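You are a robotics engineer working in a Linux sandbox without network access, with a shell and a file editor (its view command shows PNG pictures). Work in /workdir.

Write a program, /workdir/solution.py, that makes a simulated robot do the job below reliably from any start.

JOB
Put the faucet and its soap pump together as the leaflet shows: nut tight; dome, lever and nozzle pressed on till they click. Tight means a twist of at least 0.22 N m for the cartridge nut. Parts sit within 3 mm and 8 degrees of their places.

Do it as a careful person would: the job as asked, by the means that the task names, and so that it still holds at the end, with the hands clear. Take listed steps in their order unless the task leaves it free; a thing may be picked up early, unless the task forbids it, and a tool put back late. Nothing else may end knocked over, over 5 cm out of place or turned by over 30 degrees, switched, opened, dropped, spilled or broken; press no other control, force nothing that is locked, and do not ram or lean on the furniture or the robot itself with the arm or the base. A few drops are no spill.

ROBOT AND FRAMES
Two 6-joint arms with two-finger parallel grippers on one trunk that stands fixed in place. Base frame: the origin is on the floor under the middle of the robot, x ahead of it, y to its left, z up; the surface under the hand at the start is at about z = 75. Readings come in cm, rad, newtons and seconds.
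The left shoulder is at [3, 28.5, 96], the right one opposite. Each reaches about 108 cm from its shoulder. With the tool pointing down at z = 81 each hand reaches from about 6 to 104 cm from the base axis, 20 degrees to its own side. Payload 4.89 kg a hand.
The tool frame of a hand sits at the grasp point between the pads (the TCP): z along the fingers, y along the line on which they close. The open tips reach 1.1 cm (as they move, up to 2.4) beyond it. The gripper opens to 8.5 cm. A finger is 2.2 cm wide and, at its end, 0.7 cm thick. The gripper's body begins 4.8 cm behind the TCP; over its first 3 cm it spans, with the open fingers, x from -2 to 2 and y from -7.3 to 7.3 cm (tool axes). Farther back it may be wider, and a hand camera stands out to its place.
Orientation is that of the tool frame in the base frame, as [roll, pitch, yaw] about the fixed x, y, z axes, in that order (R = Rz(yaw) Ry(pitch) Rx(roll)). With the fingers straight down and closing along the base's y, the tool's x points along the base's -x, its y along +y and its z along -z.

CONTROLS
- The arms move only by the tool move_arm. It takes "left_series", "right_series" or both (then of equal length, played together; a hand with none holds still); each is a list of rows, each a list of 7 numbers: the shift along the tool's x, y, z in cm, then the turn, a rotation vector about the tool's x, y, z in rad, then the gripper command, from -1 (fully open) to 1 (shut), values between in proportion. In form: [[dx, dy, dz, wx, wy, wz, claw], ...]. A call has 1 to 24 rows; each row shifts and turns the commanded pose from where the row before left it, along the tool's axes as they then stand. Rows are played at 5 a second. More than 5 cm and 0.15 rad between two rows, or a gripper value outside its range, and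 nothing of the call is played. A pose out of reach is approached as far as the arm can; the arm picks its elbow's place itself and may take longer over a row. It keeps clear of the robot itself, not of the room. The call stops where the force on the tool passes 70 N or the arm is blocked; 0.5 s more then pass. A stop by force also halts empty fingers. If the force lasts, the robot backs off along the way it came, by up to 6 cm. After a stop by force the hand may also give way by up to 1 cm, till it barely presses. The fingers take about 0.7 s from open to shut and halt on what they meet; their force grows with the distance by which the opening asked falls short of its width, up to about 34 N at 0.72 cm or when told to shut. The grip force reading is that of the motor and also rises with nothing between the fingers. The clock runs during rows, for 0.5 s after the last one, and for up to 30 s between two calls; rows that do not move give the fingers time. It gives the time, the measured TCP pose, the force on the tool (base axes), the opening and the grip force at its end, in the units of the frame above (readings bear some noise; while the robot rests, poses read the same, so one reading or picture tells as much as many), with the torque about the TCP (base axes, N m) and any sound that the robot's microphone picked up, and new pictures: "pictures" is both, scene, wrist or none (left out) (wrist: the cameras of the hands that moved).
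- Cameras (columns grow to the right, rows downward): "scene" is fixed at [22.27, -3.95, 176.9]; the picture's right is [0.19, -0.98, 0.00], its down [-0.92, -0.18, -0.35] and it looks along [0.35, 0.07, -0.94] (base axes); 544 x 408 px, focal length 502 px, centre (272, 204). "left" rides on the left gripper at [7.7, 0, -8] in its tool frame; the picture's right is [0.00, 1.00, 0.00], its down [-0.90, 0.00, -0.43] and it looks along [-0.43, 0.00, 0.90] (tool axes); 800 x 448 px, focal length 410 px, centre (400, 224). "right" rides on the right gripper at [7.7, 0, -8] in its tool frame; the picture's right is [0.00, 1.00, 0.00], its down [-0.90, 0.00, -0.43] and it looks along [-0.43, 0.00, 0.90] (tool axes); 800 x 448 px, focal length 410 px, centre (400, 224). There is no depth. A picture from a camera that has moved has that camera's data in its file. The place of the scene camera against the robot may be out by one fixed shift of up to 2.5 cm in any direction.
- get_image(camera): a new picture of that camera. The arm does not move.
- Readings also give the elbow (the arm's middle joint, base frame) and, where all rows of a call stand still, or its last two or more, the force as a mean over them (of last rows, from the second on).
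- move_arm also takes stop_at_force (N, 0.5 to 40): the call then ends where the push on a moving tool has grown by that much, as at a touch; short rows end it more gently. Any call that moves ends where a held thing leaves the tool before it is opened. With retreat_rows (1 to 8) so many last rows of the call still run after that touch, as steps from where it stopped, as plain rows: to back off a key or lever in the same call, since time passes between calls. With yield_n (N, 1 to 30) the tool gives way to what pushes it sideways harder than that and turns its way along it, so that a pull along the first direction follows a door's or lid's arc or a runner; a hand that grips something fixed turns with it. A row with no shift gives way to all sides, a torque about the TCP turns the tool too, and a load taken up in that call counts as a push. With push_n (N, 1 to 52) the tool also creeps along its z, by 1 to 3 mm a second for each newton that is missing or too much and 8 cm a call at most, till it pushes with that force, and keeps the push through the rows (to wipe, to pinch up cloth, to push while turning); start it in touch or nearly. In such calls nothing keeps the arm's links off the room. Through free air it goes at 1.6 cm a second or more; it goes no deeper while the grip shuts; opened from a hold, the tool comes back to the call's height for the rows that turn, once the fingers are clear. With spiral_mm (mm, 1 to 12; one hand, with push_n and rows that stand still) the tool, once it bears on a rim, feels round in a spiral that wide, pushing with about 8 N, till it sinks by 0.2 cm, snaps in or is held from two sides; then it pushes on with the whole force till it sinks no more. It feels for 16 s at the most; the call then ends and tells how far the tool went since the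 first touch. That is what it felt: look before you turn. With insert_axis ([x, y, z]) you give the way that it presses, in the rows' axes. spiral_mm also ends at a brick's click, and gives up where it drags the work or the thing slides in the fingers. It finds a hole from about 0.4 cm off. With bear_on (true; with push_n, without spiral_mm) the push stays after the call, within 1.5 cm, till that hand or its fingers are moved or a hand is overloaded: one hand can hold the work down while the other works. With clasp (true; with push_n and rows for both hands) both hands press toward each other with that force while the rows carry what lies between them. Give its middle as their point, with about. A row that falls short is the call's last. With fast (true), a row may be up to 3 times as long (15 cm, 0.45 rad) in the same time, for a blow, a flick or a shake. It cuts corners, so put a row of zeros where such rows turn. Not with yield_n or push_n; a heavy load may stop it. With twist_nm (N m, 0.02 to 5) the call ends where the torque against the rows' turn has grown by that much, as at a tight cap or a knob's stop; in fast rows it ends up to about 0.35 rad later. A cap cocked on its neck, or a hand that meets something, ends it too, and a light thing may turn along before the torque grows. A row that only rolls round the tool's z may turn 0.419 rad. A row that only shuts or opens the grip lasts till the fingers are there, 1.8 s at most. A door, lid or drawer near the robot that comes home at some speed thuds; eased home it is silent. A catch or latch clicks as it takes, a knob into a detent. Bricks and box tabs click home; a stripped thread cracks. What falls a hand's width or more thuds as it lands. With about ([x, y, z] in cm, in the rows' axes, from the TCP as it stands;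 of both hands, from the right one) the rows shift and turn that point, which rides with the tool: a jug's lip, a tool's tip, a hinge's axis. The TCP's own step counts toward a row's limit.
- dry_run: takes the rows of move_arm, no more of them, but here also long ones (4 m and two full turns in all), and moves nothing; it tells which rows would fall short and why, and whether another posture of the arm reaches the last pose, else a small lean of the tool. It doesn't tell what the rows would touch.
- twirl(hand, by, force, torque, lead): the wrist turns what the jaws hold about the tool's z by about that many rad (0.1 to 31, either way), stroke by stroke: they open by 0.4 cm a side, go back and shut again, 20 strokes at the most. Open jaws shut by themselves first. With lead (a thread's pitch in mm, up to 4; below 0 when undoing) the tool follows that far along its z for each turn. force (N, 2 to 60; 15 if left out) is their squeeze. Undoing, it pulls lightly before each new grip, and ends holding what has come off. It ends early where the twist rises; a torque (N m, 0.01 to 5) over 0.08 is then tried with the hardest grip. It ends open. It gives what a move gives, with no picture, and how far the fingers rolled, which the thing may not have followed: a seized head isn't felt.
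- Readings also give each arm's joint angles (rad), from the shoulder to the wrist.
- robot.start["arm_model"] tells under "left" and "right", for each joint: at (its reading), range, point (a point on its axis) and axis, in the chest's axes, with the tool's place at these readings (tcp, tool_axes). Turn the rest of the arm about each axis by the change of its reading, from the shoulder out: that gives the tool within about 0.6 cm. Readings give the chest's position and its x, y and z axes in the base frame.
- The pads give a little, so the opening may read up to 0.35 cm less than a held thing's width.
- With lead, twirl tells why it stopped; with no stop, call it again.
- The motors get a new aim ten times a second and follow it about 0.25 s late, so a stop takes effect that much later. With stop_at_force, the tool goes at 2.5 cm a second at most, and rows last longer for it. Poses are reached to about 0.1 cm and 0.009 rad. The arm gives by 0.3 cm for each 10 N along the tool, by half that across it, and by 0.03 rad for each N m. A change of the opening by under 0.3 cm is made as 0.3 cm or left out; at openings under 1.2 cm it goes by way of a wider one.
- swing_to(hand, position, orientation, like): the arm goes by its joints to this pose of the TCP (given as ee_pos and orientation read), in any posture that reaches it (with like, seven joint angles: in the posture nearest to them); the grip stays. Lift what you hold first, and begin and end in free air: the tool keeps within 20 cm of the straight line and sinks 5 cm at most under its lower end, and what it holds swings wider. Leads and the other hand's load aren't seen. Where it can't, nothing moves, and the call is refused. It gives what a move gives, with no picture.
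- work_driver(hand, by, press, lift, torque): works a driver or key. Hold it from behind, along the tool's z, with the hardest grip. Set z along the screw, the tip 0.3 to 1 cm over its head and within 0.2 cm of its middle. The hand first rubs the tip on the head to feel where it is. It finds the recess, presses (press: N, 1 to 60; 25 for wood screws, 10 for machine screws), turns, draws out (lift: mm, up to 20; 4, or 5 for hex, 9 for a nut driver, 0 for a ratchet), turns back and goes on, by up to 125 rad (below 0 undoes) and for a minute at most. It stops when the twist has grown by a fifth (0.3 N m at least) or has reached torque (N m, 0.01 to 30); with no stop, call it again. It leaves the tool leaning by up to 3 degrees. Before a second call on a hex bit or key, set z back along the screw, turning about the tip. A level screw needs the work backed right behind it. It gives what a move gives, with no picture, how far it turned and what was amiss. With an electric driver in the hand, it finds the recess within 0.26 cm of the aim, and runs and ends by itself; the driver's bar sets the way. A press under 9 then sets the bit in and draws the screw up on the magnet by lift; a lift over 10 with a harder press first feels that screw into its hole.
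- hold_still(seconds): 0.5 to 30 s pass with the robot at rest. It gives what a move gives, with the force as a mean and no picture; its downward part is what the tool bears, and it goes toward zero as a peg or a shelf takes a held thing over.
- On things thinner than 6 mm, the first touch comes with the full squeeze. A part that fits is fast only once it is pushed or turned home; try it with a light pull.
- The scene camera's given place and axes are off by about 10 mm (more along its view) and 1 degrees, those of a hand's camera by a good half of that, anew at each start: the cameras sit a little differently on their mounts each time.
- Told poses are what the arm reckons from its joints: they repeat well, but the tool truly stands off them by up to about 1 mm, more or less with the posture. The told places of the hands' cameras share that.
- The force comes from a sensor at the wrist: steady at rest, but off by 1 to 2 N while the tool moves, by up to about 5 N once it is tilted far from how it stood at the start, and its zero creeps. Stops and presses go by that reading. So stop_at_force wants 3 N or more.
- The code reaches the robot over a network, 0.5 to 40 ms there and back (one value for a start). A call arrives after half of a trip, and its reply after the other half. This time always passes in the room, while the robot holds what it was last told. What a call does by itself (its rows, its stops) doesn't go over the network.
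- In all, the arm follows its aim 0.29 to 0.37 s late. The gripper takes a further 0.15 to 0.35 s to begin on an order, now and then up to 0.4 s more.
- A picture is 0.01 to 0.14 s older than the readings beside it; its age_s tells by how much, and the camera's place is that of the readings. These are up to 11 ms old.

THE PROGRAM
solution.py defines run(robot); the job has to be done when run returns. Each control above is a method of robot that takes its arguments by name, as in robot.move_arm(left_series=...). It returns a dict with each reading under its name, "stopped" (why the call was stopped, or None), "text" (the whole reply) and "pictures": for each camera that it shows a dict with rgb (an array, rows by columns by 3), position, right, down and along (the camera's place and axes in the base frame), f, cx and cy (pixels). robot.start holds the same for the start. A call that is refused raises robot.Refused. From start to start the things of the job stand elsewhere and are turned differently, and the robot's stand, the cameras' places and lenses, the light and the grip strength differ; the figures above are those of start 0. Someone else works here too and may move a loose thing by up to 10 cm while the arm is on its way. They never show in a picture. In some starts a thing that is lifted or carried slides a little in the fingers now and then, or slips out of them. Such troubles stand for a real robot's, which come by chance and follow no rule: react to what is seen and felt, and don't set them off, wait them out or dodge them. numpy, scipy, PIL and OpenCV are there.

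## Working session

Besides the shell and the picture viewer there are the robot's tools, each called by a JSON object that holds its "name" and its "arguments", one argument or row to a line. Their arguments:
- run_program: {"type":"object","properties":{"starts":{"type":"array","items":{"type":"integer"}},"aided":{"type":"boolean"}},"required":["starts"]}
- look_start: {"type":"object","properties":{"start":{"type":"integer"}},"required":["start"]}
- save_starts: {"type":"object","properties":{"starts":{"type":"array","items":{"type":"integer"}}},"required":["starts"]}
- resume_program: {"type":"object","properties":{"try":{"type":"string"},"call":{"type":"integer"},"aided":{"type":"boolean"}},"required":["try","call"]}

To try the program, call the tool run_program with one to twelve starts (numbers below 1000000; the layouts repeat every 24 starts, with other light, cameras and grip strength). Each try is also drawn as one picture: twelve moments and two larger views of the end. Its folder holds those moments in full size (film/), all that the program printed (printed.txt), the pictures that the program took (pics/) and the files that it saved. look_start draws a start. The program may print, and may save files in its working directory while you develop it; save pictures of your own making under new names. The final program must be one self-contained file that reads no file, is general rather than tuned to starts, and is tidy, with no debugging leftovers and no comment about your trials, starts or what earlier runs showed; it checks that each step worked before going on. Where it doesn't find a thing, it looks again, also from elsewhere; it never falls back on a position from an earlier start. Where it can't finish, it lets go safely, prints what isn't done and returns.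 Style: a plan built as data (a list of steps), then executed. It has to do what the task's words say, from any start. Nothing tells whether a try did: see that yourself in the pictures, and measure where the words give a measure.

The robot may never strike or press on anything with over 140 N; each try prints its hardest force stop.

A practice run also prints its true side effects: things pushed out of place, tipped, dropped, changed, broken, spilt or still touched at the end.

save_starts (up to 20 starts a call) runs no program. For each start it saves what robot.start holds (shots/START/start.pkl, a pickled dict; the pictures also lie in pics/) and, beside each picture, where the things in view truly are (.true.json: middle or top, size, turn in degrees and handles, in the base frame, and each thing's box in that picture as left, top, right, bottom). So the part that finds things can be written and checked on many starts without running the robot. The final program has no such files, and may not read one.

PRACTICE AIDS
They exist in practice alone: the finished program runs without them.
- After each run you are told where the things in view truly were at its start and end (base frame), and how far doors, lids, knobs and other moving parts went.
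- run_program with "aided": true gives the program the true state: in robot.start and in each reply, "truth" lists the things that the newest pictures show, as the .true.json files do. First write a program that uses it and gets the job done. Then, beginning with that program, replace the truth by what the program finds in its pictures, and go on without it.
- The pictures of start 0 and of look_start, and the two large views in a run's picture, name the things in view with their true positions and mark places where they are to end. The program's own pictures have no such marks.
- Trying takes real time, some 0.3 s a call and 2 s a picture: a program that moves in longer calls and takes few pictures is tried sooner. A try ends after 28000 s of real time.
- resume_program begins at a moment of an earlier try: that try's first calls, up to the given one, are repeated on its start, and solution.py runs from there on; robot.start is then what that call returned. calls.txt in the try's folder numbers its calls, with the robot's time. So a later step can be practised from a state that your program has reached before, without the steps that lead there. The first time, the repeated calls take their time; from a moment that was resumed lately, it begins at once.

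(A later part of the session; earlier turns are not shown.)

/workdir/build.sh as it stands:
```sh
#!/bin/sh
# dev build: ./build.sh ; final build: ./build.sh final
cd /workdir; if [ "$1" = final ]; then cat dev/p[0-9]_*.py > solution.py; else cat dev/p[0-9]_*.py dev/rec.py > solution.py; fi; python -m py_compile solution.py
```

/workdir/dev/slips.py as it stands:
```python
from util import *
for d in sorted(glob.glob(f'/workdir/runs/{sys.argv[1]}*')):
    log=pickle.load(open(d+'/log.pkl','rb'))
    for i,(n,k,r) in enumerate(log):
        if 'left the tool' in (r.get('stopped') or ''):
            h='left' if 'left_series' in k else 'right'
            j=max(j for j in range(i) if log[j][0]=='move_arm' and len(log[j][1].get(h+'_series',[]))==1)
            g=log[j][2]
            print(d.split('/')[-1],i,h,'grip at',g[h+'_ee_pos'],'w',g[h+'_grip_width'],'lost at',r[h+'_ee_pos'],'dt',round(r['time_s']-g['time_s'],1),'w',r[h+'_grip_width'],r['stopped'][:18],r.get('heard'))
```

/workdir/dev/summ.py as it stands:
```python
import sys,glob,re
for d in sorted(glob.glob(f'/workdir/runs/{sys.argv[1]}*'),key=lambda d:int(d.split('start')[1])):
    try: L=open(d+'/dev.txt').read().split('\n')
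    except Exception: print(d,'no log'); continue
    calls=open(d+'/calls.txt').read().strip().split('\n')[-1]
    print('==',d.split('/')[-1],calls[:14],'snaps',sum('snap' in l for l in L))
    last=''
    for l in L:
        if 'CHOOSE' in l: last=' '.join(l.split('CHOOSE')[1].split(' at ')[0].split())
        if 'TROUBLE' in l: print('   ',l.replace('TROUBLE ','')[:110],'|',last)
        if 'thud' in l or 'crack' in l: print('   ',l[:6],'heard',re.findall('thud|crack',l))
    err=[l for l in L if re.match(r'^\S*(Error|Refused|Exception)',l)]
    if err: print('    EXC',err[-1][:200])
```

{"name": "run_program", "arguments": {
  "starts": [80,83,84,85,86,87]
}}

```text
start 80: the program ran to its end; ended at 681 s after 261 calls; force stops 0; side effects: none; picture: runs/033_start80/film.png
truly, at the start (base frame, cm): bearing ring middle [52.2, -29.6, 75.4], turned -142.0 degrees; bearing ring middle [55.8, -19.5, 75.4], turned -141.0 degrees; swivel spout middle [54.2, 2.7, 77.9], turned -162.0 degrees; faucet cartridge middle [46.9, -7.0, 78.2], turned -33.0 degrees; soap pump middle [75.7, -3.9, 77.9], turned 20.0 degrees; cartridge nut middle [74.7, -22.9, 75.9], turned 67.0 degrees; dome cover middle [62.3, -32.3, 76.3], turned 56.0 degrees; faucet lever middle [51.0, -44.6, 76.9], turned 61.0 degrees; pump nozzle middle [46.7, 3.5, 76.2], turned -136.0 degrees; kick board clip middle [55.9, -55.5, 75.7], turned -90.0 degrees; spout rest middle [66.8, 6.7, 77.5], turned -92.0 degrees; oak kick board middle [63.0, -64.9, 80.4], turned -180.0 degrees; pump block middle [72.0, 15.5, 76.0], turned -90.0 degrees; kick board clip middle [68.9, -55.5, 75.7], turned -90.0 degrees; board rest middle [63.0, -64.2, 76.3], turned -180.0 degrees
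truly, at the end (base frame, cm): swivel spout middle [59.1, -11.5, 87.6], turned -90.0 degrees; soap pump middle [66.5, -22.4, 83.1], turned 34.0 degrees; cartridge nut middle [66.5, -11.5, 90.1], turned 16.0 degrees; dome cover middle [66.5, -11.5, 90.4], turned 55.0 degrees; faucet lever middle [63.4, -11.5, 94.0], turned -91.0 degrees; pump nozzle middle [64.2, -22.5, 85.8], turned -88.0 degrees; kick board clip middle [55.9, -55.5, 75.7], turned -90.0 degrees; oak kick board middle [63.0, -64.9, 80.4], turned -180.0 degrees; kick board clip middle [68.9, -55.5, 75.7], turned -90.0 degrees; board rest middle [63.0, -64.2, 76.3], turned -180.0 degrees
The faucet and its soap pump are assembled.

start 83: the program ran to its end; ended at 666 s after 244 calls; force stops 0; side effects: none; picture: runs/033_start83/film.png
truly, at the start (base frame, cm): bearing ring middle [44.2, 4.3, 75.4], turned -88.0 degrees; bearing ring middle [49.3, -18.0, 75.4], turned 45.0 degrees; swivel spout middle [52.0, 21.1, 78.6], turned 91.0 degrees; faucet cartridge middle [36.8, -16.2, 78.2], turned -58.0 degrees; soap pump middle [68.3, 34.4, 77.9], turned 40.0 degrees; cartridge nut middle [64.0, -17.1, 75.9], turned 115.0 degrees; dome cover middle [59.6, -26.9, 76.3], turned -148.0 degrees; faucet lever middle [46.6, -4.8, 76.9], turned 104.0 degrees; pump nozzle middle [41.8, 29.1, 76.2], turned -168.0 degrees; faucet leaflet middle [83.3, 1.7, 88.3], turned -92.0 degrees; kick board clip middle [58.8, -40.5, 75.7], turned -90.0 degrees; pump block middle [62.0, 30.5, 76.0], turned -90.0 degrees; kick board clip middle [45.8, -40.5, 75.7], turned -90.0 degrees; oak kick board middle [53.0, -49.9, 80.4], turned -180.0 degrees
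truly, at the end (base frame, cm): bearing ring middle [56.6, 3.5, 83.2], turned -90.0 degrees; bearing ring middle [56.5, 3.5, 88.7], turned 74.0 degrees; swivel spout middle [49.1, 3.6, 87.6], turned -91.0 degrees; soap pump middle [56.5, -7.5, 83.1], turned 28.0 degrees; dome cover middle [56.5, 3.5, 90.4], turned -119.0 degrees; faucet lever middle [53.3, 3.5, 94.0], turned -91.0 degrees; pump nozzle middle [54.2, -7.5, 85.8], turned -89.0 degrees; oak kick board middle [53.0, -49.9, 80.4], turned -180.0 degrees; board rest middle [53.0, -49.2, 76.3], turned 180.0 degrees; kick board clip middle [45.8, -40.5, 75.7], turned -90.0 degrees; kick board clip middle [58.8, -40.5, 75.7], turned -90.0 degrees; pump block middle [62.0, 30.5, 76.0], turned -90.0 degrees; cabinet floor panel middle [53.0, -70.5, 76.9], turned -90.0 degrees; spout rest middle [47.2, 18.7, 77.5], turned -95.0 degrees
The faucet and its soap pump are assembled.

start 84: the program ran to its end; ended at 840 s after 300 calls; force stops 0; side effects: none; picture: runs/033_start84/film.png
truly, at the start (base frame, cm): bearing ring middle [43.0, 11.4, 75.4], turned -64.0 degrees; bearing ring middle [37.6, -18.3, 75.4], turned -161.0 degrees; swivel spout middle [51.3, 21.6, 80.4], turned -89.0 degrees; faucet cartridge middle [44.7, -8.9, 78.2], turned 66.0 degrees; soap pump middle [60.0, 14.2, 77.9], turned 111.0 degrees; cartridge nut middle [42.4, -27.0, 75.9], turned 55.0 degrees; dome cover middle [46.3, 0.6, 76.3], turned -74.0 degrees; faucet lever middle [59.3, -27.4, 76.9], turned 18.0 degrees; pump nozzle middle [45.0, 31.1, 76.2], turned -127.0 degrees; pump block middle [62.0, 30.5, 76.0], turned -90.0 degrees; faucet leaflet middle [84.1, -3.2, 88.3], turned -87.0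 degrees; spout rest middle [51.7, 21.6, 77.5], turned -89.0 degrees
truly, at the end (base frame, cm): bearing ring middle [56.5, 3.5, 88.7], turned -61.0 degrees; bearing ring middle [56.5, 3.5, 83.2], turned -159.0 degrees; swivel spout middle [49.1, 3.5, 87.6], turned -90.0 degrees; soap pump middle [56.5, -7.5, 83.1], turned 162.0 degrees; dome cover middle [56.5, 3.5, 90.4], turned -96.0 degrees; faucet lever middle [53.4, 3.5, 94.0], turned -90.0 degrees; pump nozzle middle [54.2, -7.5, 85.8], turned -90.0 degrees; oak kick board middle [53.0, -49.9, 80.4], turned -180.0 degrees; board rest middle [53.0, -49.2, 76.3], turned -180.0 degrees; kick board clip middle [45.8, -40.5, 75.7], turned -90.0 degrees; kick board clip middle [58.8, -40.5, 75.7], turned -90.0 degrees; pump block middle [62.0, 30.5, 76.0], turned -90.0 degrees; spout rest middle [51.7, 21.6, 77.5], turned -89.0 degrees; cabinet floor panel middle [53.0, -70.5, 76.9], turned -90.0 degrees
The faucet and its soap pump are assembled.

start 85: the program ran to its end; ended at 845 s after 311 calls; force stops 0; side effects: none; picture: runs/033_start85/film.png
truly, at the start (base frame, cm): bearing ring middle [51.1, -0.3, 75.4], turned -73.0 degrees; bearing ring middle [53.8, -10.9, 75.4], turned -71.0 degrees; swivel spout middle [59.3, 18.3, 78.3], turned 111.0 degrees; faucet cartridge middle [55.6, -29.7, 78.2], turned -24.0 degrees; soap pump middle [86.9, 28.7, 77.9], turned -70.0 degrees; cartridge nut middle [98.5, -28.5, 75.9], turned -43.0 degrees; dome cover middle [59.9, -19.1, 76.3], turned -171.0 degrees; faucet lever middle [72.2, -32.7, 76.9], turned -112.0 degrees; pump nozzle middle [59.0, 7.6, 76.2], turned -119.0 degrees; spout rest middle [64.9, 19.4, 77.5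], turned -103.0 degrees; kick board clip middle [60.8, -40.5, 75.7], turned -90.0 degrees; pump block middle [77.0, 30.5, 76.0], turned -90.0 degrees
truly, at the end (base frame, cm): bearing ring middle [71.5, 3.5, 88.7], turned -72.0 degrees; bearing ring middle [71.5, 3.5, 83.2], turned -69.0 degrees; swivel spout middle [64.1, 3.6, 87.6], turned -91.0 degrees; soap pump middle [71.5, -7.6, 83.1], turned -83.0 degrees; dome cover middle [71.5, 3.5, 90.4], turned -166.0 degrees; faucet lever middle [68.4, 3.5, 94.0], turned -91.0 degrees; pump nozzle middle [69.2, -7.6, 85.8], turned -90.0 degrees; oak kick board middle [68.0, -49.9, 80.4], turned -180.0 degrees; kick board clip middle [60.8, -40.5, 75.7], turned -90.0 degrees; board rest middle [68.0, -49.2, 76.3], turned 180.0 degrees; kick board clip middle [73.8, -40.5, 75.7], turned -90.0 degrees
The faucet and its soap pump are assembled.

start 86: the program ran to its end; ended at 691 s after 265 calls; force stops 0; side effects: none; picture: runs/033_start86/film.png
truly, at the start (base frame, cm): bearing ring middle [51.7, -10.8, 75.4], turned -7.0 degrees; bearing ring middle [71.6, -24.2, 75.4], turned 165.0 degrees; swivel spout middle [51.2, 6.1, 77.9], turned 21.0 degrees; faucet cartridge middle [64.0, -18.5, 78.2], turned 55.0 degrees; soap pump middle [75.7, 16.0, 77.9], turned 47.0 degrees; cartridge nut middle [83.8, -31.2, 75.9], turned -33.0 degrees; dome cover middle [54.0, -22.2, 76.3], turned 147.0 degrees; faucet lever middle [76.5, -12.1, 76.9], turned -121.0 degrees; pump nozzle middle [56.1, 37.5, 76.2], turned 73.0 degrees; pump block middle [72.0, 35.5, 76.0], turned -90.0 degrees; spout rest middle [66.0, 25.5, 77.5], turned -90.0 degrees
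truly, at the end (base frame, cm): bearing ring middle [66.5, 8.5, 83.2], turned -5.0 degrees; bearing ring middle [66.5, 8.5, 88.7], turned -171.0 degrees; swivel spout middle [59.1, 8.4, 87.6], turned -89.0 degrees; soap pump middle [66.5, -2.5, 83.1], turned 48.0 degrees; dome cover middle [66.5, 8.5, 90.4], turned 180.0 degrees; faucet lever middle [63.3, 8.5, 94.0], turned -90.0 degrees; pump nozzle middle [64.2, -2.4, 85.8], turned -92.0 degrees; oak kick board middle [63.0, -44.9, 80.4], turned -180.0 degrees; kick board clip middle [55.8, -35.5, 75.7], turned -90.0 degrees; board rest middle [63.0, -44.2, 76.3], turned 180.0 degrees; kick board clip middle [68.8, -35.5, 75.7], turned -90.0 degrees; cabinet floor panel middle [63.0, -65.5, 76.9], turned -90.0 degrees; pump block middle [72.0, 35.5, 76.0], turned -90.0 degrees; spout rest middle [66.0, 25.5, 77.5], turned -90.0 degrees
The faucet and its soap pump are assembled.

start 87: the program ran to its end; ended at 660 s after 242 calls; force stops 0; side effects: none; picture: runs/033_start87/film.png
truly, at the start (base frame, cm): bearing ring middle [68.1, -30.9, 75.4], turned -69.0 degrees; bearing ring middle [77.0, -22.8, 75.4], turned 50.0 degrees; swivel spout middle [66.6, 20.9, 80.4], turned -95.0 degrees; faucet cartridge middle [67.0, -21.8, 78.2], turned -40.0 degrees; soap pump middle [54.2, 10.2, 77.9], turned -143.0 degrees; cartridge nut middle [50.0, -24.0, 75.9], turned -64.0 degrees; dome cover middle [74.2, -14.0, 76.3], turned -17.0 degrees; faucet lever middle [55.8, -7.6, 76.9], turned -82.0 degrees; pump nozzle middle [59.9, 30.0, 76.2], turned 69.0 degrees; spout rest middle [66.9, 20.8, 77.5], turned -95.0 degrees; kick board clip middle [55.8, -40.5, 75.7], turned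 -90.0 degrees; kick board clip middle [68.8, -40.5, 75.7], turned -90.0 degrees; oak kick board middle [63.0, -49.9, 80.4], turned -180.0 degrees
truly, at the end (base frame, cm): bearing ring middle [66.5, 3.5, 83.2], turned -37.0 degrees; bearing ring middle [66.5, 3.5, 88.7], turned 79.0 degrees; swivel spout middle [59.1, 3.6, 87.6], turned -91.0 degrees; soap pump middle [66.5, -7.5, 83.1], turned -58.0 degrees; dome cover middle [66.5, 3.5, 90.4], turned 15.0 degrees; faucet lever middle [63.4, 3.5, 94.0], turned -90.0 degrees; pump nozzle middle [64.2, -7.4, 85.8], turned -92.0 degrees; oak kick board middle [63.0, -49.9, 80.4], turned -180.0 degrees; kick board clip middle [55.8, -40.5, 75.7], turned -90.0 degrees; board rest middle [63.0, -49.2, 76.3], turned 180.0 degrees; kick board clip middle [68.8, -40.5, 75.7], turned -90.0 degrees; pump block middle [72.0, 30.5, 76.0], turned -90.0 degrees; cabinet floor panel middle [63.0, -70.5, 76.9], turned -90.0 degrees
The faucet and its soap pump are assembled.
```

```bash
cd /workdir; python dev/summ.py 032; python dev/summ.py 033
```

```text
== 032_start71 286 767.2 s mo snaps 3
    [180] the part slipped out of the fingers | lever right cost 3.2
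== 032_start72 277 731.0 s mo snaps 3
== 032_start73 398 1135.8 s m snaps 3
    [90] the part slipped out of the fingers | spout left cost 3.0
    [123] the spout or something near it lies differently than it seemed | spout left cost 5.7
    [136] the part slipped out of the fingers | spout left cost 5.1
    [292] the part slipped out of the fingers | dome right cost 2.7
== 032_start75 260 678.3 s mo snaps 3
    [171] the part slipped out of the fingers | lever right cost 3.8
== 032_start77 298 817.8 s mo snaps 3
    [52] the bearing ring is no longer between the fingers | bearing ring left cost 2.8
== 032_start78 267 711.9 s mo snaps 3
    [88] the bearing ring is no longer between the fingers | bearing ring right cost 3.3
== 033_start80 261 681.1 s mo snaps 3
    [121] the part slipped out of the fingers | cartridge nut right cost 6.8
== 033_start83 244 666.1 s mo snaps 3
== 033_start84 300 840.2 s mo snaps 3
    [162] the part slipped out of the fingers | dome right cost 7.5
== 033_start85 311 845.5 s mo snaps 3
    [110] the part slipped out of the fingers | cartridge right cost 3.1
    [173]  heard ['thud']
    [173] the part slipped out of the fingers | cartridge nut right cost 3.7
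== 033_start86 265 690.6 s mo snaps 3
    [89] the part slipped out of the fingers | bearing ring right cost 3.1
== 033_start87 242 659.8 s mo snaps 3
```

View /workdir/runs/032_start75/film.png

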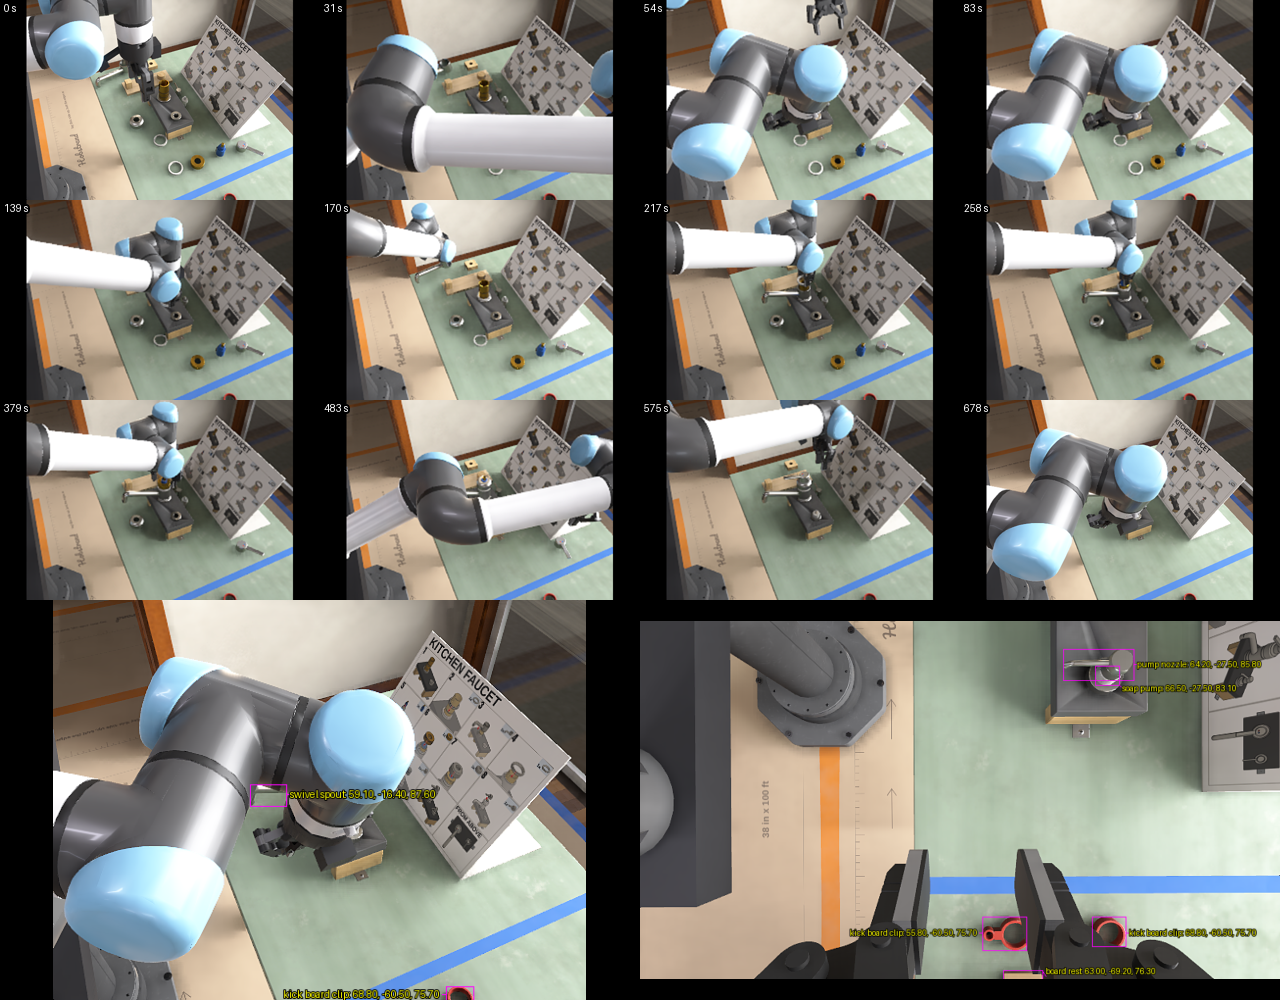

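```bash
cd /workdir; python dev/slips.py 033; python dev/slips.py 032; grep -v "  fit" runs/033_start85/dev.txt | awk -F'[][]' '$2>=165 && $2<=200' | cut -c1-220
```

```text
033_start80 121 right grip at [74.83, -22.9, 77.5] w 4.84 lost at [75.52, -22.91, 80.5] dt 2.2 w 3.72 stopped in row 7 ( None
033_start84 162 right grip at [45.76, 0.05, 77.42] w 5.52 lost at [45.75, -2.46, 88.16] dt 4.4 w 1.91 stopped in row 6 ( None
033_start85 110 right grip at [55.77, -29.53, 81.3] w 2.21 lost at [57.44, -25.96, 84.82] dt 3.7 w 0.0 stopped in row 6 ( None
033_start85 173 right grip at [94.32, -28.69, 77.38] w 4.88 lost at [78.97, -7.18, 89.85] dt 8.8 w 3.24 stopped in row 4 ( thud
033_start86 89 right grip at [71.58, -24.23, 77.25] w 5.19 lost at [70.62, -17.62, 80.12] dt 3.7 w 4.1 stopped in row 7 ( None
032_start71 180 right grip at [77.5, -42.04, 77.79] w 3.77 lost at [72.25, -33.22, 80.8] dt 4.4 w 0.0 stopped in row 10  None
032_start73 90 left grip at [50.76, 24.32, 80.32] w 5.0 lost at [50.78, 24.4, 83.34] dt 3.1 w 0.85 stopped in row 7 ( None
032_start73 136 left grip at [51.81, 22.22, 80.3] w 5.0 lost at [52.55, 19.41, 86.91] dt 3.7 w 1.93 stopped in row 6 ( None
032_start73 292 right grip at [51.16, -19.78, 77.35] w 5.65 lost at [51.57, -18.12, 85.01] dt 3.6 w 4.55 stopped in row 6 ( None
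032_start75 171 right grip at [84.98, -45.49, 77.84] w 3.75 lost at [85.03, -45.5, 80.79] dt 2.2 w 2.67 stopped in row 7 ( None
[167] move_arm r 13 {'stop_at_force': 5.0} pos [94.45, -28.75, 78.87] F [-0.4, 0.0, 0.3] w 6.19 0.0 
[168] move_arm r 5 {'stop_at_force': 5.0} pos [94.32, -28.69, 77.37] F [0.1, -0.3, 0.2] w 6.19 0.1 
[170] move_arm r 1 {} pos [94.32, -28.69, 77.38] F [-0.1, -0.3, 0.4] w 4.88 35.2 
[173] move_arm r 20 {} pos [78.97, -7.18, 89.85] F [0.0, -0.1, -0.2] w 3.24 1.8 heard: thud / stopped in row 4 (right hand): the held thing left the tool; the commanded pose is now the measured one
[173] TROUBLE the part slipped out of the fingers
[174] move_arm r 1 {} pos [78.98, -7.18, 89.86] F [0.1, -0.2, -0.4] w 0.0 26.4 
[175] move_arm r 1 {} pos [78.98, -7.18, 89.86] F [0.1, -0.4, -0.2] w 0.0 26.6 
[185] EXAMINE cartridge nut at [79.96 -5.89 75.87] -> 0.75 [80.   -5.85 75.87] lean 1.0 cpu 2
[185] CHOOSE cartridge nut left cost 5.2 at [79.98 -5.86 74.97] open 1.4 grip 0 slant 1.0 goal [72.  3. 89.] 0.0 spin -105.0 slide [0.7 0. ] cpu 1.0
[192] move_arm l 13 {'stop_at_force': 5.0} pos [80.07, -5.87, 78.91] F [-0.2, -0.4, 0.1] w 6.36 0.1 
[193] move_arm l 5 {'stop_at_force': 5.0} pos [79.89, -5.88, 77.42] F [0.1, -0.4, -0.2] w 6.36 0.1 
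[195] move_arm l 1 {} pos [79.9, -5.86, 77.43] F [0.4, -0.4, -0.1] w 4.84 35.2 
```

```bash
cd /workdir; cp solution.py dev/good_033.py; ./build.sh final; grep -c "development wrapper\|pickle" solution.py; tail -18 solution.py; md5sum solution.py
```

```text
0
]


def run(robot):
    fitter = Fitter(robot)
    for index, step in enumerate(PLAN):
        try:
            fitter.carry_out(step)
        except Trouble as trouble:
            print(f"Stopped because {trouble}. Not done: {'; '.join(left.title for left in PLAN[index:])}.")
            break
    else:
        print("The faucet and its soap pump are assembled.")
    with contextlib.suppress(Trouble):
        fitter.empty_hands()
    for arm in fitter.arms:
        with contextlib.suppress(Trouble):
            fitter.park(arm)
1d50f9e5290ef28f6028cffa4b4e00f9  solution.py
```

{"name": "run_program", "arguments": {
  "starts": [1010,1012,1015,1017,1018,1024]
}}

```text
start 1010: the program ran to its end; ended at 993 s after 355 calls; force stops 0; side effects: none; picture: runs/034_start1010/film.png
truly, at the start (base frame, cm): bearing ring middle [82.4, 7.3, 75.4], turned 26.0 degrees; bearing ring middle [93.3, 24.4, 75.4], turned -3.0 degrees; swivel spout middle [86.9, 5.4, 77.9], turned 139.0 degrees; faucet cartridge middle [77.6, 29.6, 78.2], turned 85.0 degrees; soap pump middle [65.7, 0.2, 77.9], turned -133.0 degrees; cartridge nut middle [85.5, 28.8, 75.9], turned 57.0 degrees; dome cover middle [63.7, 23.5, 76.3], turned -22.0 degrees; faucet lever middle [73.8, 38.4, 76.9], turned 108.0 degrees; pump nozzle middle [80.4, -21.0, 76.2], turned 160.0 degrees; faucet leaflet middle [45.2, 0.0, 88.3], turned 91.0 degrees; pump block middle [68.0, -20.5, 76.0], turned 90.0 degrees;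 spout rest middle [74.0, -10.5, 77.5], turned 90.0 degrees
truly, at the end (base frame, cm): bearing ring middle [73.5, 6.5, 88.7], turned 133.0 degrees; bearing ring middle [73.5, 6.5, 83.2], turned 1.0 degrees; swivel spout middle [80.9, 6.3, 87.6], turned 89.0 degrees; soap pump middle [73.4, 17.5, 83.1], turned -113.0 degrees; dome cover middle [73.5, 6.5, 90.4], turned -21.0 degrees; faucet lever middle [76.6, 6.5, 94.0], turned 89.0 degrees; pump nozzle middle [75.7, 17.4, 85.8], turned 90.0 degrees; kick board clip middle [71.2, 50.5, 75.7], turned 90.0 degrees; oak kick board middle [77.0, 59.9, 80.4], turned 0.0 degrees; plinth leaflet middle [46.1, 80.5, 88.3], turned 90.0 degrees
The faucet and its soap pump are assembled.

start 1012: the program ran to its end; ended at 766 s after 280 calls; force stops 0; side effects: none; picture: runs/034_start1012/film.png
truly, at the start (base frame, cm): bearing ring middle [42.5, -6.0, 75.4], turned 70.0 degrees; bearing ring middle [79.4, -40.5, 75.4], turned 85.0 degrees; swivel spout middle [43.7, 2.5, 76.9], turned 134.0 degrees; faucet cartridge middle [44.0, -34.1, 78.2], turned -148.0 degrees; soap pump middle [72.6, 27.3, 77.9], turned 166.0 degrees; cartridge nut middle [47.8, -24.3, 75.9], turned -63.0 degrees; dome cover middle [64.2, -28.3, 76.3], turned -96.0 degrees; faucet lever middle [80.6, -28.5, 76.9], turned 69.0 degrees; pump nozzle middle [52.1, 26.3, 76.2], turned 58.0 degrees; pump block middle [62.0, 25.5, 76.0], turned -90.0 degrees; spout rest middle [56.0, 15.5, 77.5], turned -90.0 degrees; kick board clip middle [58.8, -45.5, 75.7], turned -90.0 degrees; kick board clip middle [45.8, -45.5, 75.7], turned -90.0 degrees; faucet leaflet middle [83.4, 0.9, 88.3], turned -87.0 degrees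; oak kick board middle [53.0, -54.9, 80.4], turned -180.0 degrees
truly, at the end (base frame, cm): bearing ring middle [56.5, -1.5, 83.2], turned 117.0 degrees; swivel spout middle [49.1, -1.5, 87.6], turned -90.0 degrees; soap pump middle [56.5, -12.5, 83.1], turned 167.0 degrees; dome cover middle [56.5, -1.5, 90.4], turned -60.0 degrees; faucet lever middle [53.3, -1.4, 94.0], turned -91.0 degrees; pump nozzle middle [54.2, -12.5, 85.8], turned -90.0 degrees; oak kick board middle [53.0, -54.9, 80.4], turned -180.0 degrees; kick board clip middle [45.8, -45.5, 75.7], turned -90.0 degrees; kick board clip middle [58.8, -45.5, 75.7], turned -90.0 degrees; board rest middle [53.0, -54.2, 76.3], turned 180.0 degrees; pump block middle [62.0, 25.5, 76.0], turned -90.0 degrees
The faucet and its soap pump are assembled.

start 1015: the program ran to its end; ended at 2339 s after 877 calls; force stops 0; side effects: none; picture: runs/034_start1015/film.png
truly, at the start (base frame, cm): bearing ring middle [62.0, -2.1, 75.4], turned 142.0 degrees; bearing ring middle [64.1, -25.0, 75.4], turned -138.0 degrees; swivel spout middle [63.0, 1.0, 77.9], turned 7.0 degrees; faucet cartridge middle [54.7, -21.2, 78.2], turned 11.0 degrees; soap pump middle [66.6, 32.9, 77.9], turned -111.0 degrees; cartridge nut middle [79.2, -16.5, 75.9], turned -73.0 degrees; dome cover middle [83.3, 5.8, 76.3], turned 121.0 degrees; faucet lever middle [89.2, -28.4, 76.9], turned -35.0 degrees; pump nozzle middle [53.0, 15.4, 76.2], turned -12.0 degrees; pump block middle [77.0, 30.5, 76.0], turned -90.0 degrees; spout rest middle [71.0, 20.5, 77.5], turned -90.0 degrees; kick board clip middle [60.8, -40.5, 75.7], turned -90.0 degrees
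truly, at the end (base frame, cm): swivel spout middle [64.1, 4.1, 87.6], turned -95.0 degrees; faucet cartridge middle [54.7, -21.2, 78.2], turned 11.0 degrees; soap pump middle [66.6, 32.9, 77.9], turned -111.0 degrees; cartridge nut middle [79.2, -16.5, 75.9], turned -73.0 degrees; dome cover middle [83.3, 5.8, 76.3], turned 121.0 degrees; faucet lever middle [89.2, -28.4, 76.9], turned -35.0 degrees; pump nozzle middle [53.0, 15.4, 76.2], turned -12.0 degrees; oak kick board middle [68.0, -49.9, 80.4], turned -180.0 degrees; kick board clip middle [60.8, -40.5, 75.7], turned -90.0 degrees; board rest middle [68.0, -49.2, 76.3], turned 180.0 degrees; kick board clip middle [73.8, -40.5, 75.7], turned -90.0 degrees
Stopped because the bearing ring is not where it was. Not done: upper bearing ring over the body; cartridge into the body, key in the slot; cartridge nut screwed tight; dome pressed on; lever pressed on; soap pump into its flange; nozzle pressed on; nozzle facing front; spout facing front.

start 1017: the program ran to its end; ended at 797 s after 277 calls; force stops 0; side effects: none; picture: runs/034_start1017/film.png
truly, at the start (base frame, cm): bearing ring middle [63.3, 5.8, 75.4], turned 120.0 degrees; bearing ring middle [81.8, 7.3, 75.4], turned 48.0 degrees; swivel spout middle [81.8, -15.5, 78.6], turned 123.0 degrees; faucet cartridge middle [95.2, -3.8, 78.2], turned -18.0 degrees; soap pump middle [79.3, -30.2, 77.9], turned -136.0 degrees; cartridge nut middle [81.7, 33.0, 75.9], turned -120.0 degrees; dome cover middle [63.6, 29.1, 76.3], turned -66.0 degrees; faucet lever middle [75.1, 20.7, 76.9], turned 80.0 degrees; pump nozzle middle [65.6, -9.0, 76.2], turned 59.0 degrees; kick board clip middle [71.2, 40.5, 75.7],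 turned 90.0 degrees; faucet leaflet middle [45.3, -1.6, 88.3], turned 90.0 degrees; oak kick board middle [77.0, 49.9, 80.4], turned 0.0 degrees; kick board clip middle [84.2, 40.5, 75.7], turned 90.0 degrees; board rest middle [77.0, 49.2, 76.3], turned 0.0 degrees; pump block middle [68.0, -30.5, 76.0], turned 90.0 degrees; spout rest middle [74.4, -20.6, 77.5], turned 95.0 degrees
truly, at the end (base frame, cm): bearing ring middle [73.5, -3.5, 83.2], turned 119.0 degrees; swivel spout middle [80.9, -3.5, 87.6], turned 90.0 degrees; soap pump middle [73.5, 7.4, 83.1], turned -82.0 degrees; dome cover middle [73.5, -3.5, 90.4], turned -90.0 degrees; faucet lever middle [76.7, -3.5, 94.0], turned 89.0 degrees; pump nozzle middle [75.8, 7.5, 85.8], turned 91.0 degrees; plinth leaflet middle [46.1, 70.5, 88.3], turned 90.0 degrees; oak kick board middle [77.0, 49.9, 80.4], turned 0.0 degrees; kick board clip middle [71.2, 40.5, 75.7], turned 90.0 degrees; pump block middle [68.0, -30.5, 76.0], turned 90.0 degrees; board rest middle [77.0, 49.2, 76.3], turned 0.0 degrees
The faucet and its soap pump are assembled.

start 1018: the program ran to its end; ended at 946 s after 340 calls; force stops 0; side effects: none; picture: runs/034_start1018/film.png
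truly, at the start (base frame, cm): bearing ring middle [46.0, -9.1, 75.4], turned -55.0 degrees; bearing ring middle [94.0, -33.2, 75.4], turned 48.0 degrees; swivel spout middle [58.7, 3.7, 78.3], turned 165.0 degrees; faucet cartridge middle [73.3, -20.3, 78.2], turned 87.0 degrees; soap pump middle [76.9, 11.0, 77.9], turned -51.0 degrees; cartridge nut middle [54.3, -29.2, 75.9], turned -68.0 degrees; dome cover middle [56.5, -19.1, 76.3], turned 93.0 degrees; faucet lever middle [72.1, -30.6, 76.9], turned 90.0 degrees; pump nozzle middle [52.1, 20.2, 76.2], turned 150.0 degrees; kick board clip middle [68.8, -50.5, 75.7], turned -90.0 degrees; pump block middle [72.0, 20.5, 76.0], turned -90.0 degrees; oak kick board middle [63.0, -59.9, 80.4], turned -180.0 degrees; kick board clip middle [55.8, -50.5, 75.7], turned -90.0 degrees; spout rest middle [58.4, 5.6, 77.5], turned -58.0 degrees; board rest middle [63.0, -59.2, 76.3], turned -180.0 degrees
truly, at the end (base frame, cm): bearing ring middle [66.5, -6.5, 83.2], turned -52.0 degrees; bearing ring middle [66.5, -6.5, 88.7], turned 78.0 degrees; swivel spout middle [59.1, -6.5, 87.6], turned -90.0 degrees; soap pump middle [66.5, -17.4, 83.1], turned -34.0 degrees; dome cover middle [66.5, -6.5, 90.4], turned 94.0 degrees; faucet lever middle [63.4, -6.5, 94.0], turned -90.0 degrees; pump nozzle middle [64.2, -17.5, 85.8], turned -88.0 degrees; oak kick board middle [63.0, -59.9, 80.4], turned -180.0 degrees; kick board clip middle [55.8, -50.5, 75.7], turned -90.0 degrees; board rest middle [63.0, -59.2, 76.3], turned -180.0 degrees; kick board clip middle [68.8, -50.5, 75.7], turned -90.0 degrees
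The faucet and its soap pump are assembled.

start 1024: the program ran to its end; ended at 843 s after 323 calls; force stops 0; side effects: none; picture: runs/034_start1024/film.png
truly, at the start (base frame, cm): bearing ring middle [62.8, -43.0, 75.4], turned -142.0 degrees; bearing ring middle [55.4, -7.7, 75.4], turned -155.0 degrees; swivel spout middle [66.0, 5.8, 80.4], turned -73.0 degrees; faucet cartridge middle [53.4, -40.8, 78.2], turned -94.0 degrees; soap pump middle [61.4, 16.8, 77.9], turned 61.0 degrees; cartridge nut middle [49.3, -34.5, 75.9], turned -21.0 degrees; dome cover middle [64.1, -27.5, 76.3], turned 58.0 degrees; faucet lever middle [74.1, -38.4, 76.9], turned -167.0 degrees; pump nozzle middle [48.7, -0.3, 76.2], turned -76.0 degrees; spout rest middle [66.3, 5.9, 77.5], turned -73.0 degrees; oak kick board middle [63.0, -59.9, 80.4], turned -180.0 degrees; pump block middle [72.0, 20.5, 76.0], turned -90.0 degrees; kick board clip middle [55.8, -50.5, 75.7], turned -90.0 degrees; kick board clip middle [68.8, -50.5, 75.7], turned -90.0 degrees; board rest middle [63.0, -59.2, 76.3], turned 180.0 degrees
truly, at the end (base frame, cm): bearing ring middle [66.5, -6.5, 83.2], turned -111.0 degrees; bearing ring middle [66.5, -6.5, 88.7], turned 146.0 degrees; swivel spout middle [59.1, -6.5, 87.6], turned -90.0 degrees; soap pump middle [66.5, -17.5, 83.1], turned 52.0 degrees; dome cover middle [66.5, -6.5, 90.4], turned 60.0 degrees; faucet lever middle [63.4, -6.5, 94.0], turned -90.0 degrees; pump nozzle middle [64.2, -17.4, 85.8], turned -93.0 degrees; oak kick board middle [63.0, -59.9, 80.4], turned -180.0 degrees; kick board clip middle [55.8, -50.5, 75.7], turned -90.0 degrees; board rest middle [63.0, -59.2, 76.3],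 turned 180.0 degrees; kick board clip middle [68.8, -50.5, 75.7], turned -90.0 degrees
The faucet and its soap pump are assembled.
```

{"name": "run_program", "arguments": {
  "starts": [1025,1026,1027,1028,1029,1030]
}}

```text
start 1025: the program ran to its end; ended at 718 s after 276 calls; force stops 0; side effects: none; picture: runs/035_start1025/film.png
truly, at the start (base frame, cm): bearing ring middle [54.5, -22.4, 75.4], turned -168.0 degrees; bearing ring middle [46.4, -19.2, 75.4], turned -148.0 degrees; swivel spout middle [74.6, 6.8, 76.9], turned 57.0 degrees; faucet cartridge middle [48.4, 7.6, 78.2], turned -112.0 degrees; soap pump middle [46.0, -2.1, 77.9], turned -49.0 degrees; cartridge nut middle [54.1, -35.5, 75.9], turned -62.0 degrees; dome cover middle [68.2, -29.1, 76.3], turned -13.0 degrees; faucet lever middle [79.6, -34.8, 76.9], turned -116.0 degrees; pump nozzle middle [44.3, 16.6, 76.2], turned -71.0 degrees; kick board clip middle [50.8, -45.5, 75.7], turned -90.0 degrees; kick board clip middle [63.8, -45.5, 75.7], turned -90.0 degrees; oak kick board middle [58.0, -54.9, 80.4], turned -180.0 degrees; spout rest middle [61.0, 15.5, 77.5], turned -90.0 degrees; board rest middle [58.0, -54.2, 76.3], turned 180.0 degrees; pump block middle [67.0, 25.5, 76.0], turned -90.0 degrees
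truly, at the end (base frame, cm): bearing ring middle [61.5, -1.5, 88.7], turned -170.0 degrees; bearing ring middle [61.5, -1.5, 83.2], turned -149.0 degrees; swivel spout middle [54.1, -1.6, 87.6], turned -89.0 degrees; soap pump middle [61.4, -12.5, 83.1], turned -143.0 degrees; dome cover middle [61.5, -1.5, 90.4], turned 17.0 degrees; faucet lever middle [58.3, -1.5, 94.0], turned -90.0 degrees; pump nozzle middle [59.1, -12.5, 85.8], turned -89.0 degrees; oak kick board middle [58.0, -54.9, 80.4], turned -180.0 degrees; kick board clip middle [50.8, -45.5, 75.7], turned -90.0 degrees; board rest middle [58.0, -54.2, 76.3], turned 180.0 degrees; kick board clip middle [63.8, -45.5, 75.7], turned -90.0 degrees; pump block middle [67.0, 25.5, 76.0], turned -90.0 degrees
The faucet and its soap pump are assembled.

start 1026: the program ran to its end; ended at 759 s after 287 calls; force stops 0; side effects: none; picture: runs/035_start1026/film.png
truly, at the start (base frame, cm): bearing ring middle [56.0, -22.9, 75.4], turned -123.0 degrees; bearing ring middle [70.1, -21.4, 75.4], turned -172.0 degrees; swivel spout middle [64.4, 12.9, 80.4], turned -98.0 degrees; faucet cartridge middle [77.7, -43.4, 78.2], turned 54.0 degrees; soap pump middle [56.4, -5.1, 77.9], turned -139.0 degrees; cartridge nut middle [47.5, -7.0, 75.9], turned 41.0 degrees; dome cover middle [81.2, -31.6, 76.3], turned -166.0 degrees; faucet lever middle [69.8, -31.1, 76.9], turned 112.0 degrees; pump nozzle middle [49.0, 5.9, 76.2], turned 139.0 degrees; oak kick board middle [63.0, -54.9, 80.4], turned -180.0 degrees; kick board clip middle [55.8, -45.5, 75.7], turned -90.0 degrees; kick board clip middle [68.8, -45.5, 75.7], turned -90.0 degrees; board rest middle [63.0, -54.2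, 76.3], turned -180.0 degrees; spout rest middle [66.8, 15.0, 77.5], turned -83.0 degrees
truly, at the end (base frame, cm): bearing ring middle [66.5, -1.5, 83.2], turned -91.0 degrees; bearing ring middle [66.5, -1.5, 88.7], turned -171.0 degrees; swivel spout middle [59.1, -1.4, 87.6], turned -90.0 degrees; soap pump middle [66.5, -12.5, 83.1], turned -147.0 degrees; dome cover middle [66.5, -1.5, 90.4], turned -136.0 degrees; faucet lever middle [63.3, -1.4, 94.0], turned -91.0 degrees; pump nozzle middle [64.2, -12.5, 85.8], turned -91.0 degrees; oak kick board middle [63.0, -54.9, 80.4], turned -180.0 degrees; kick board clip middle [55.8, -45.5, 75.7], turned -90.0 degrees; board rest middle [63.0, -54.2, 76.3], turned -180.0 degrees; kick board clip middle [68.8, -45.5, 75.7], turned -90.0 degrees
The faucet and its soap pump are assembled.

start 1027: the program ran to its end; ended at 646 s after 249 calls; force stops 0; side effects: none; picture: runs/035_start1027/film.png
truly, at the start (base frame, cm): bearing ring middle [91.4, -33.5, 75.4], turned -109.0 degrees; bearing ring middle [55.7, -22.1, 75.4], turned -89.0 degrees; swivel spout middle [72.3, 15.0, 78.3], turned -147.0 degrees; faucet cartridge middle [78.5, -17.0, 78.2], turned -151.0 degrees; soap pump middle [59.9, 32.9, 77.9], turned -156.0 degrees; cartridge nut middle [70.2, -18.3, 75.9], turned -144.0 degrees; dome cover middle [66.6, -30.5, 76.3], turned -113.0 degrees; faucet lever middle [56.2, -7.2, 76.9], turned 124.0 degrees; pump nozzle middle [80.8, 31.2, 76.2], turned 120.0 degrees; spout rest middle [66.2, 19.7, 77.5], turned -98.0 degrees; pump block middle [72.0, 30.5, 76.0], turned -90.0 degrees; kick board clip middle [55.8, -40.5, 75.7], turned -90.0 degrees; oak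 kick board middle [63.0, -49.9, 80.4], turned -180.0 degrees; kick board clip middle [68.8, -40.5, 75.7], turned -90.0 degrees
truly, at the end (base frame, cm): bearing ring middle [66.5, 3.4, 88.7], turned -80.0 degrees; bearing ring middle [66.5, 3.5, 83.2], turned -55.0 degrees; swivel spout middle [59.1, 3.5, 87.6], turned -90.0 degrees; soap pump middle [66.5, -7.4, 83.1], turned -155.0 degrees; dome cover middle [66.5, 3.5, 90.4], turned -86.0 degrees; faucet lever middle [63.3, 3.5, 94.0], turned -90.0 degrees; pump nozzle middle [64.2, -7.4, 85.8], turned -90.0 degrees; oak kick board middle [63.0, -49.9, 80.4], turned -180.0 degrees; kick board clip middle [55.8, -40.5, 75.7], turned -90.0 degrees; board rest middle [63.0, -49.2, 76.3], turned 180.0 degrees; kick board clip middle [68.8, -40.5, 75.7], turned -90.0 degrees; pump block middle [72.0, 30.5, 76.0], turned -90.0 degrees; cabinet floor panel middle [63.0, -70.5, 76.9], turned -90.0 degrees
The faucet and its soap pump are assembled.

start 1028: the program ran to its end; ended at 651 s after 249 calls; force stops 0; side effects: none; picture: runs/035_start1028/film.png
truly, at the start (base frame, cm): bearing ring middle [87.3, -25.0, 75.4], turned -159.0 degrees; bearing ring middle [56.4, -17.7, 75.4], turned -69.0 degrees; swivel spout middle [65.4, 11.6, 77.9], turned -81.0 degrees; faucet cartridge middle [56.3, -3.4, 78.2], turned -78.0 degrees; soap pump middle [78.7, 28.5, 77.9], turned -116.0 degrees; cartridge nut middle [73.9, -22.9, 75.9], turned 48.0 degrees; dome cover middle [77.1, -9.3, 76.3], turned -164.0 degrees; faucet lever middle [92.7, -33.5, 76.9], turned 87.0 degrees; pump nozzle middle [60.0, 33.5, 76.2], turned -121.0 degrees; kick board clip middle [55.8, -40.5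, 75.7], turned -90.0 degrees; spout rest middle [66.0, 20.5, 77.5], turned -90.0 degrees; oak kick board middle [63.0, -49.9, 80.4], turned -180.0 degrees; kick board clip middle [68.8, -40.5, 75.7], turned -90.0 degrees; pump block middle [72.0, 30.5, 76.0], turned -90.0 degrees; board rest middle [63.0, -49.2, 76.3], turned 180.0 degrees
truly, at the end (base frame, cm): bearing ring middle [66.5, 3.5, 88.7], turned -117.0 degrees; bearing ring middle [66.5, 3.5, 83.2], turned -71.0 degrees; swivel spout middle [59.1, 3.4, 87.6], turned -89.0 degrees; soap pump middle [66.5, -7.5, 83.1], turned -125.0 degrees; dome cover middle [66.5, 3.5, 90.4], turned -164.0 degrees; faucet lever middle [63.3, 3.5, 94.0], turned -90.0 degrees; pump nozzle middle [64.3, -7.6, 85.8], turned -89.0 degrees; oak kick board middle [63.0, -49.9, 80.4], turned -180.0 degrees; kick board clip middle [55.8, -40.5, 75.7], turned -90.0 degrees; board rest middle [63.0, -49.2, 76.3], turned 180.0 degrees; kick board clip middle [68.8, -40.5, 75.7], turned -90.0 degrees; pump block middle [72.0, 30.5, 76.0], turned -90.0 degrees; cabinet floor panel middle [63.0, -70.5, 76.9], turned -90.0 degrees
The faucet and its soap pump are assembled.

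start 1029: the program ran to its end; ended at 792 s after 297 calls; force stops 0; side effects: none; picture: runs/035_start1029/film.png
truly, at the start (base frame, cm): bearing ring middle [54.6, -19.2, 75.4], turned -40.0 degrees; bearing ring middle [58.3, -40.7, 75.4], turned -121.0 degrees; swivel spout middle [68.3, 7.1, 78.3], turned -118.0 degrees; faucet cartridge middle [55.8, -7.5, 78.2], turned 99.0 degrees; soap pump middle [62.7, 23.3, 77.9], turned 111.0 degrees; cartridge nut middle [65.4, -30.0, 75.9], turned 41.0 degrees; dome cover middle [75.1, -28.1, 76.3], turned -59.0 degrees; faucet lever middle [92.6, -38.0, 76.9], turned -155.0 degrees; pump nozzle middle [48.5, -0.5, 76.2], turned -6.0 degrees; pump block middle [72.0, 20.5, 76.0], turned -90.0 degrees; spout rest middle [67.3, 10.0, 77.5], turned -89.0 degrees; kick board clip middle [55.8, -50.5, 75.7], turned -90.0 degrees; oak kick board middle [63.0, -59.9, 80.4], turned -180.0 degrees; kick board clip middle [68.8, -50.5, 75.7], turned -90.0 degrees; board rest middle [63.0, -59.2, 76.3], turned -180.0 degrees
truly, at the end (base frame, cm): bearing ring middle [66.5, -6.5, 88.7], turned -43.0 degrees; bearing ring middle [66.5, -6.5, 83.2], turned -103.0 degrees; swivel spout middle [59.1, -6.5, 87.6], turned -89.0 degrees; soap pump middle [66.5, -17.4, 83.1], turned 105.0 degrees; dome cover middle [66.5, -6.5, 90.4], turned -32.0 degrees; faucet lever middle [63.3, -6.4, 94.0], turned -91.0 degrees; pump nozzle middle [64.2, -17.4, 85.8], turned -90.0 degrees; oak kick board middle [63.0, -59.9, 80.4], turned -180.0 degrees; kick board clip middle [55.8, -50.5, 75.7], turned -90.0 degrees; board rest middle [63.0, -59.2, 76.3], turned -180.0 degrees; kick board clip middle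 [68.8, -50.5, 75.7], turned -90.0 degrees
The faucet and its soap pump are assembled.

start 1030: the program ran to its end; ended at 704 s after 271 calls; force stops 0; side effects: none; picture: runs/035_start1030/film.png
truly, at the start (base frame, cm): bearing ring middle [46.7, -17.1, 75.4], turned -138.0 degrees; bearing ring middle [41.1, -25.6, 75.4], turned -100.0 degrees; swivel spout middle [63.5, 5.0, 76.9], turned 36.0 degrees; faucet cartridge middle [70.0, -16.0, 78.2], turned 102.0 degrees; soap pump middle [70.3, -7.9, 77.9], turned -53.0 degrees; cartridge nut middle [51.6, -31.2, 75.9], turned -17.0 degrees; dome cover middle [64.1, -25.6, 76.3], turned -155.0 degrees; faucet lever middle [38.4, -46.3, 76.9], turned -6.0 degrees; pump nozzle middle [41.5, 7.2, 76.2], turned -1.0 degrees; pump block middle [62.0, 20.5, 76.0], turned -90.0 degrees; kick board clip middle [45.8, -50.5, 75.7], turned -90.0 degrees; kick board clip middle [58.8, -50.5, 75.7], turned -90.0 degrees; spout rest middle [56.0, 10.6, 77.5], turned -90.0 degrees; oak kick board middle [53.0, -59.9, 80.4], turned -180.0 degrees; faucet leaflet middle [85.3, -11.6, 88.3], turned -89.0 degrees; board rest middle [53.0, -59.2, 76.3], turned 180.0 degrees
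truly, at the end (base frame, cm): bearing ring middle [56.5, -6.5, 88.7], turned -140.0 degrees; swivel spout middle [49.1, -6.6, 87.6], turned -89.0 degrees; faucet cartridge middle [56.3, -6.5, 90.2], turned -88.0 degrees; soap pump middle [56.5, -17.5, 83.1], turned -26.0 degrees; cartridge nut middle [56.5, -6.5, 90.1], turned 1.0 degrees; dome cover middle [56.5, -6.5, 90.4], turned -124.0 degrees; faucet lever middle [53.4, -6.6, 94.0], turned -90.0 degrees; pump nozzle middle [54.2, -17.6, 85.8], turned -87.0 degrees; oak kick board middle [53.0, -59.9, 80.4], turned -180.0 degrees; kick board clip middle [45.8, -50.5, 75.7], turned -90.0 degrees; kick board clip middle [58.8, -50.5, 75.7], turned -90.0 degrees; board rest middle [53.0, -59.2, 76.3], turned 180.0 degrees; pump block middle [62.0, 20.5, 76.0], turned -90.0 degrees
The faucet and its soap pump are assembled.
```

```bash
cd /workdir; md5sum solution.py; cp solution.py dev/final_035.py; ls runs/034_start1015; ls runs/034_start1015/pics | grep png | wc -l; ls runs/034_start1015/pics | grep png | sed -n 20,75p | tr '\n' ' '; cat runs/034_start1015/pics/$(ls runs/034_start1015/pics | grep json | sed -n 30p)
```

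```text
1d50f9e5290ef28f6028cffa4b4e00f9  solution.py
calls.txt
film
film.png
pics
printed.txt
solution.py
366
049_left.png 053_right.png 055_right.png 058_right.png 062_right.png 069_right.png 076_right.png 079_right.png 083_right.png 089_right.png 097_right.png 099_right.png 102_right.png 106_right.png 108_right.png 110_right.png 112_right.png 115_right.png 117_right.png 121_right.png 123_right.png 125_right.png 129_right.png 131_right.png 133_right.png 136_right.png 140_right.png 146_right.png 154_right.png 156_right.png 158_right.png 160_right.png 164_right.png 166_right.png 168_right.png 170_right.png 174_left.png 177_left.png 179_left.png 181_left.png 183_left.png 185_left.png 187_left.png 191_right.png 193_right.png 195_right.png 199_right.png 201_right.png 203_right.png 206_right.png 209_right.png 211_right.png 215_left.png 218_left.png 220_left.png 223_left.png {"position": [64.61, -12.85, 101.71], "right": [0.9736, 0.2285, 0.0009], "down": [0.2, -0.8543, 0.4798], "along": [0.1104, -0.4669, -0.8774], "f": 409.9, "cx": 400.0, "cy": 224.0, "age_s": 0.035}
```

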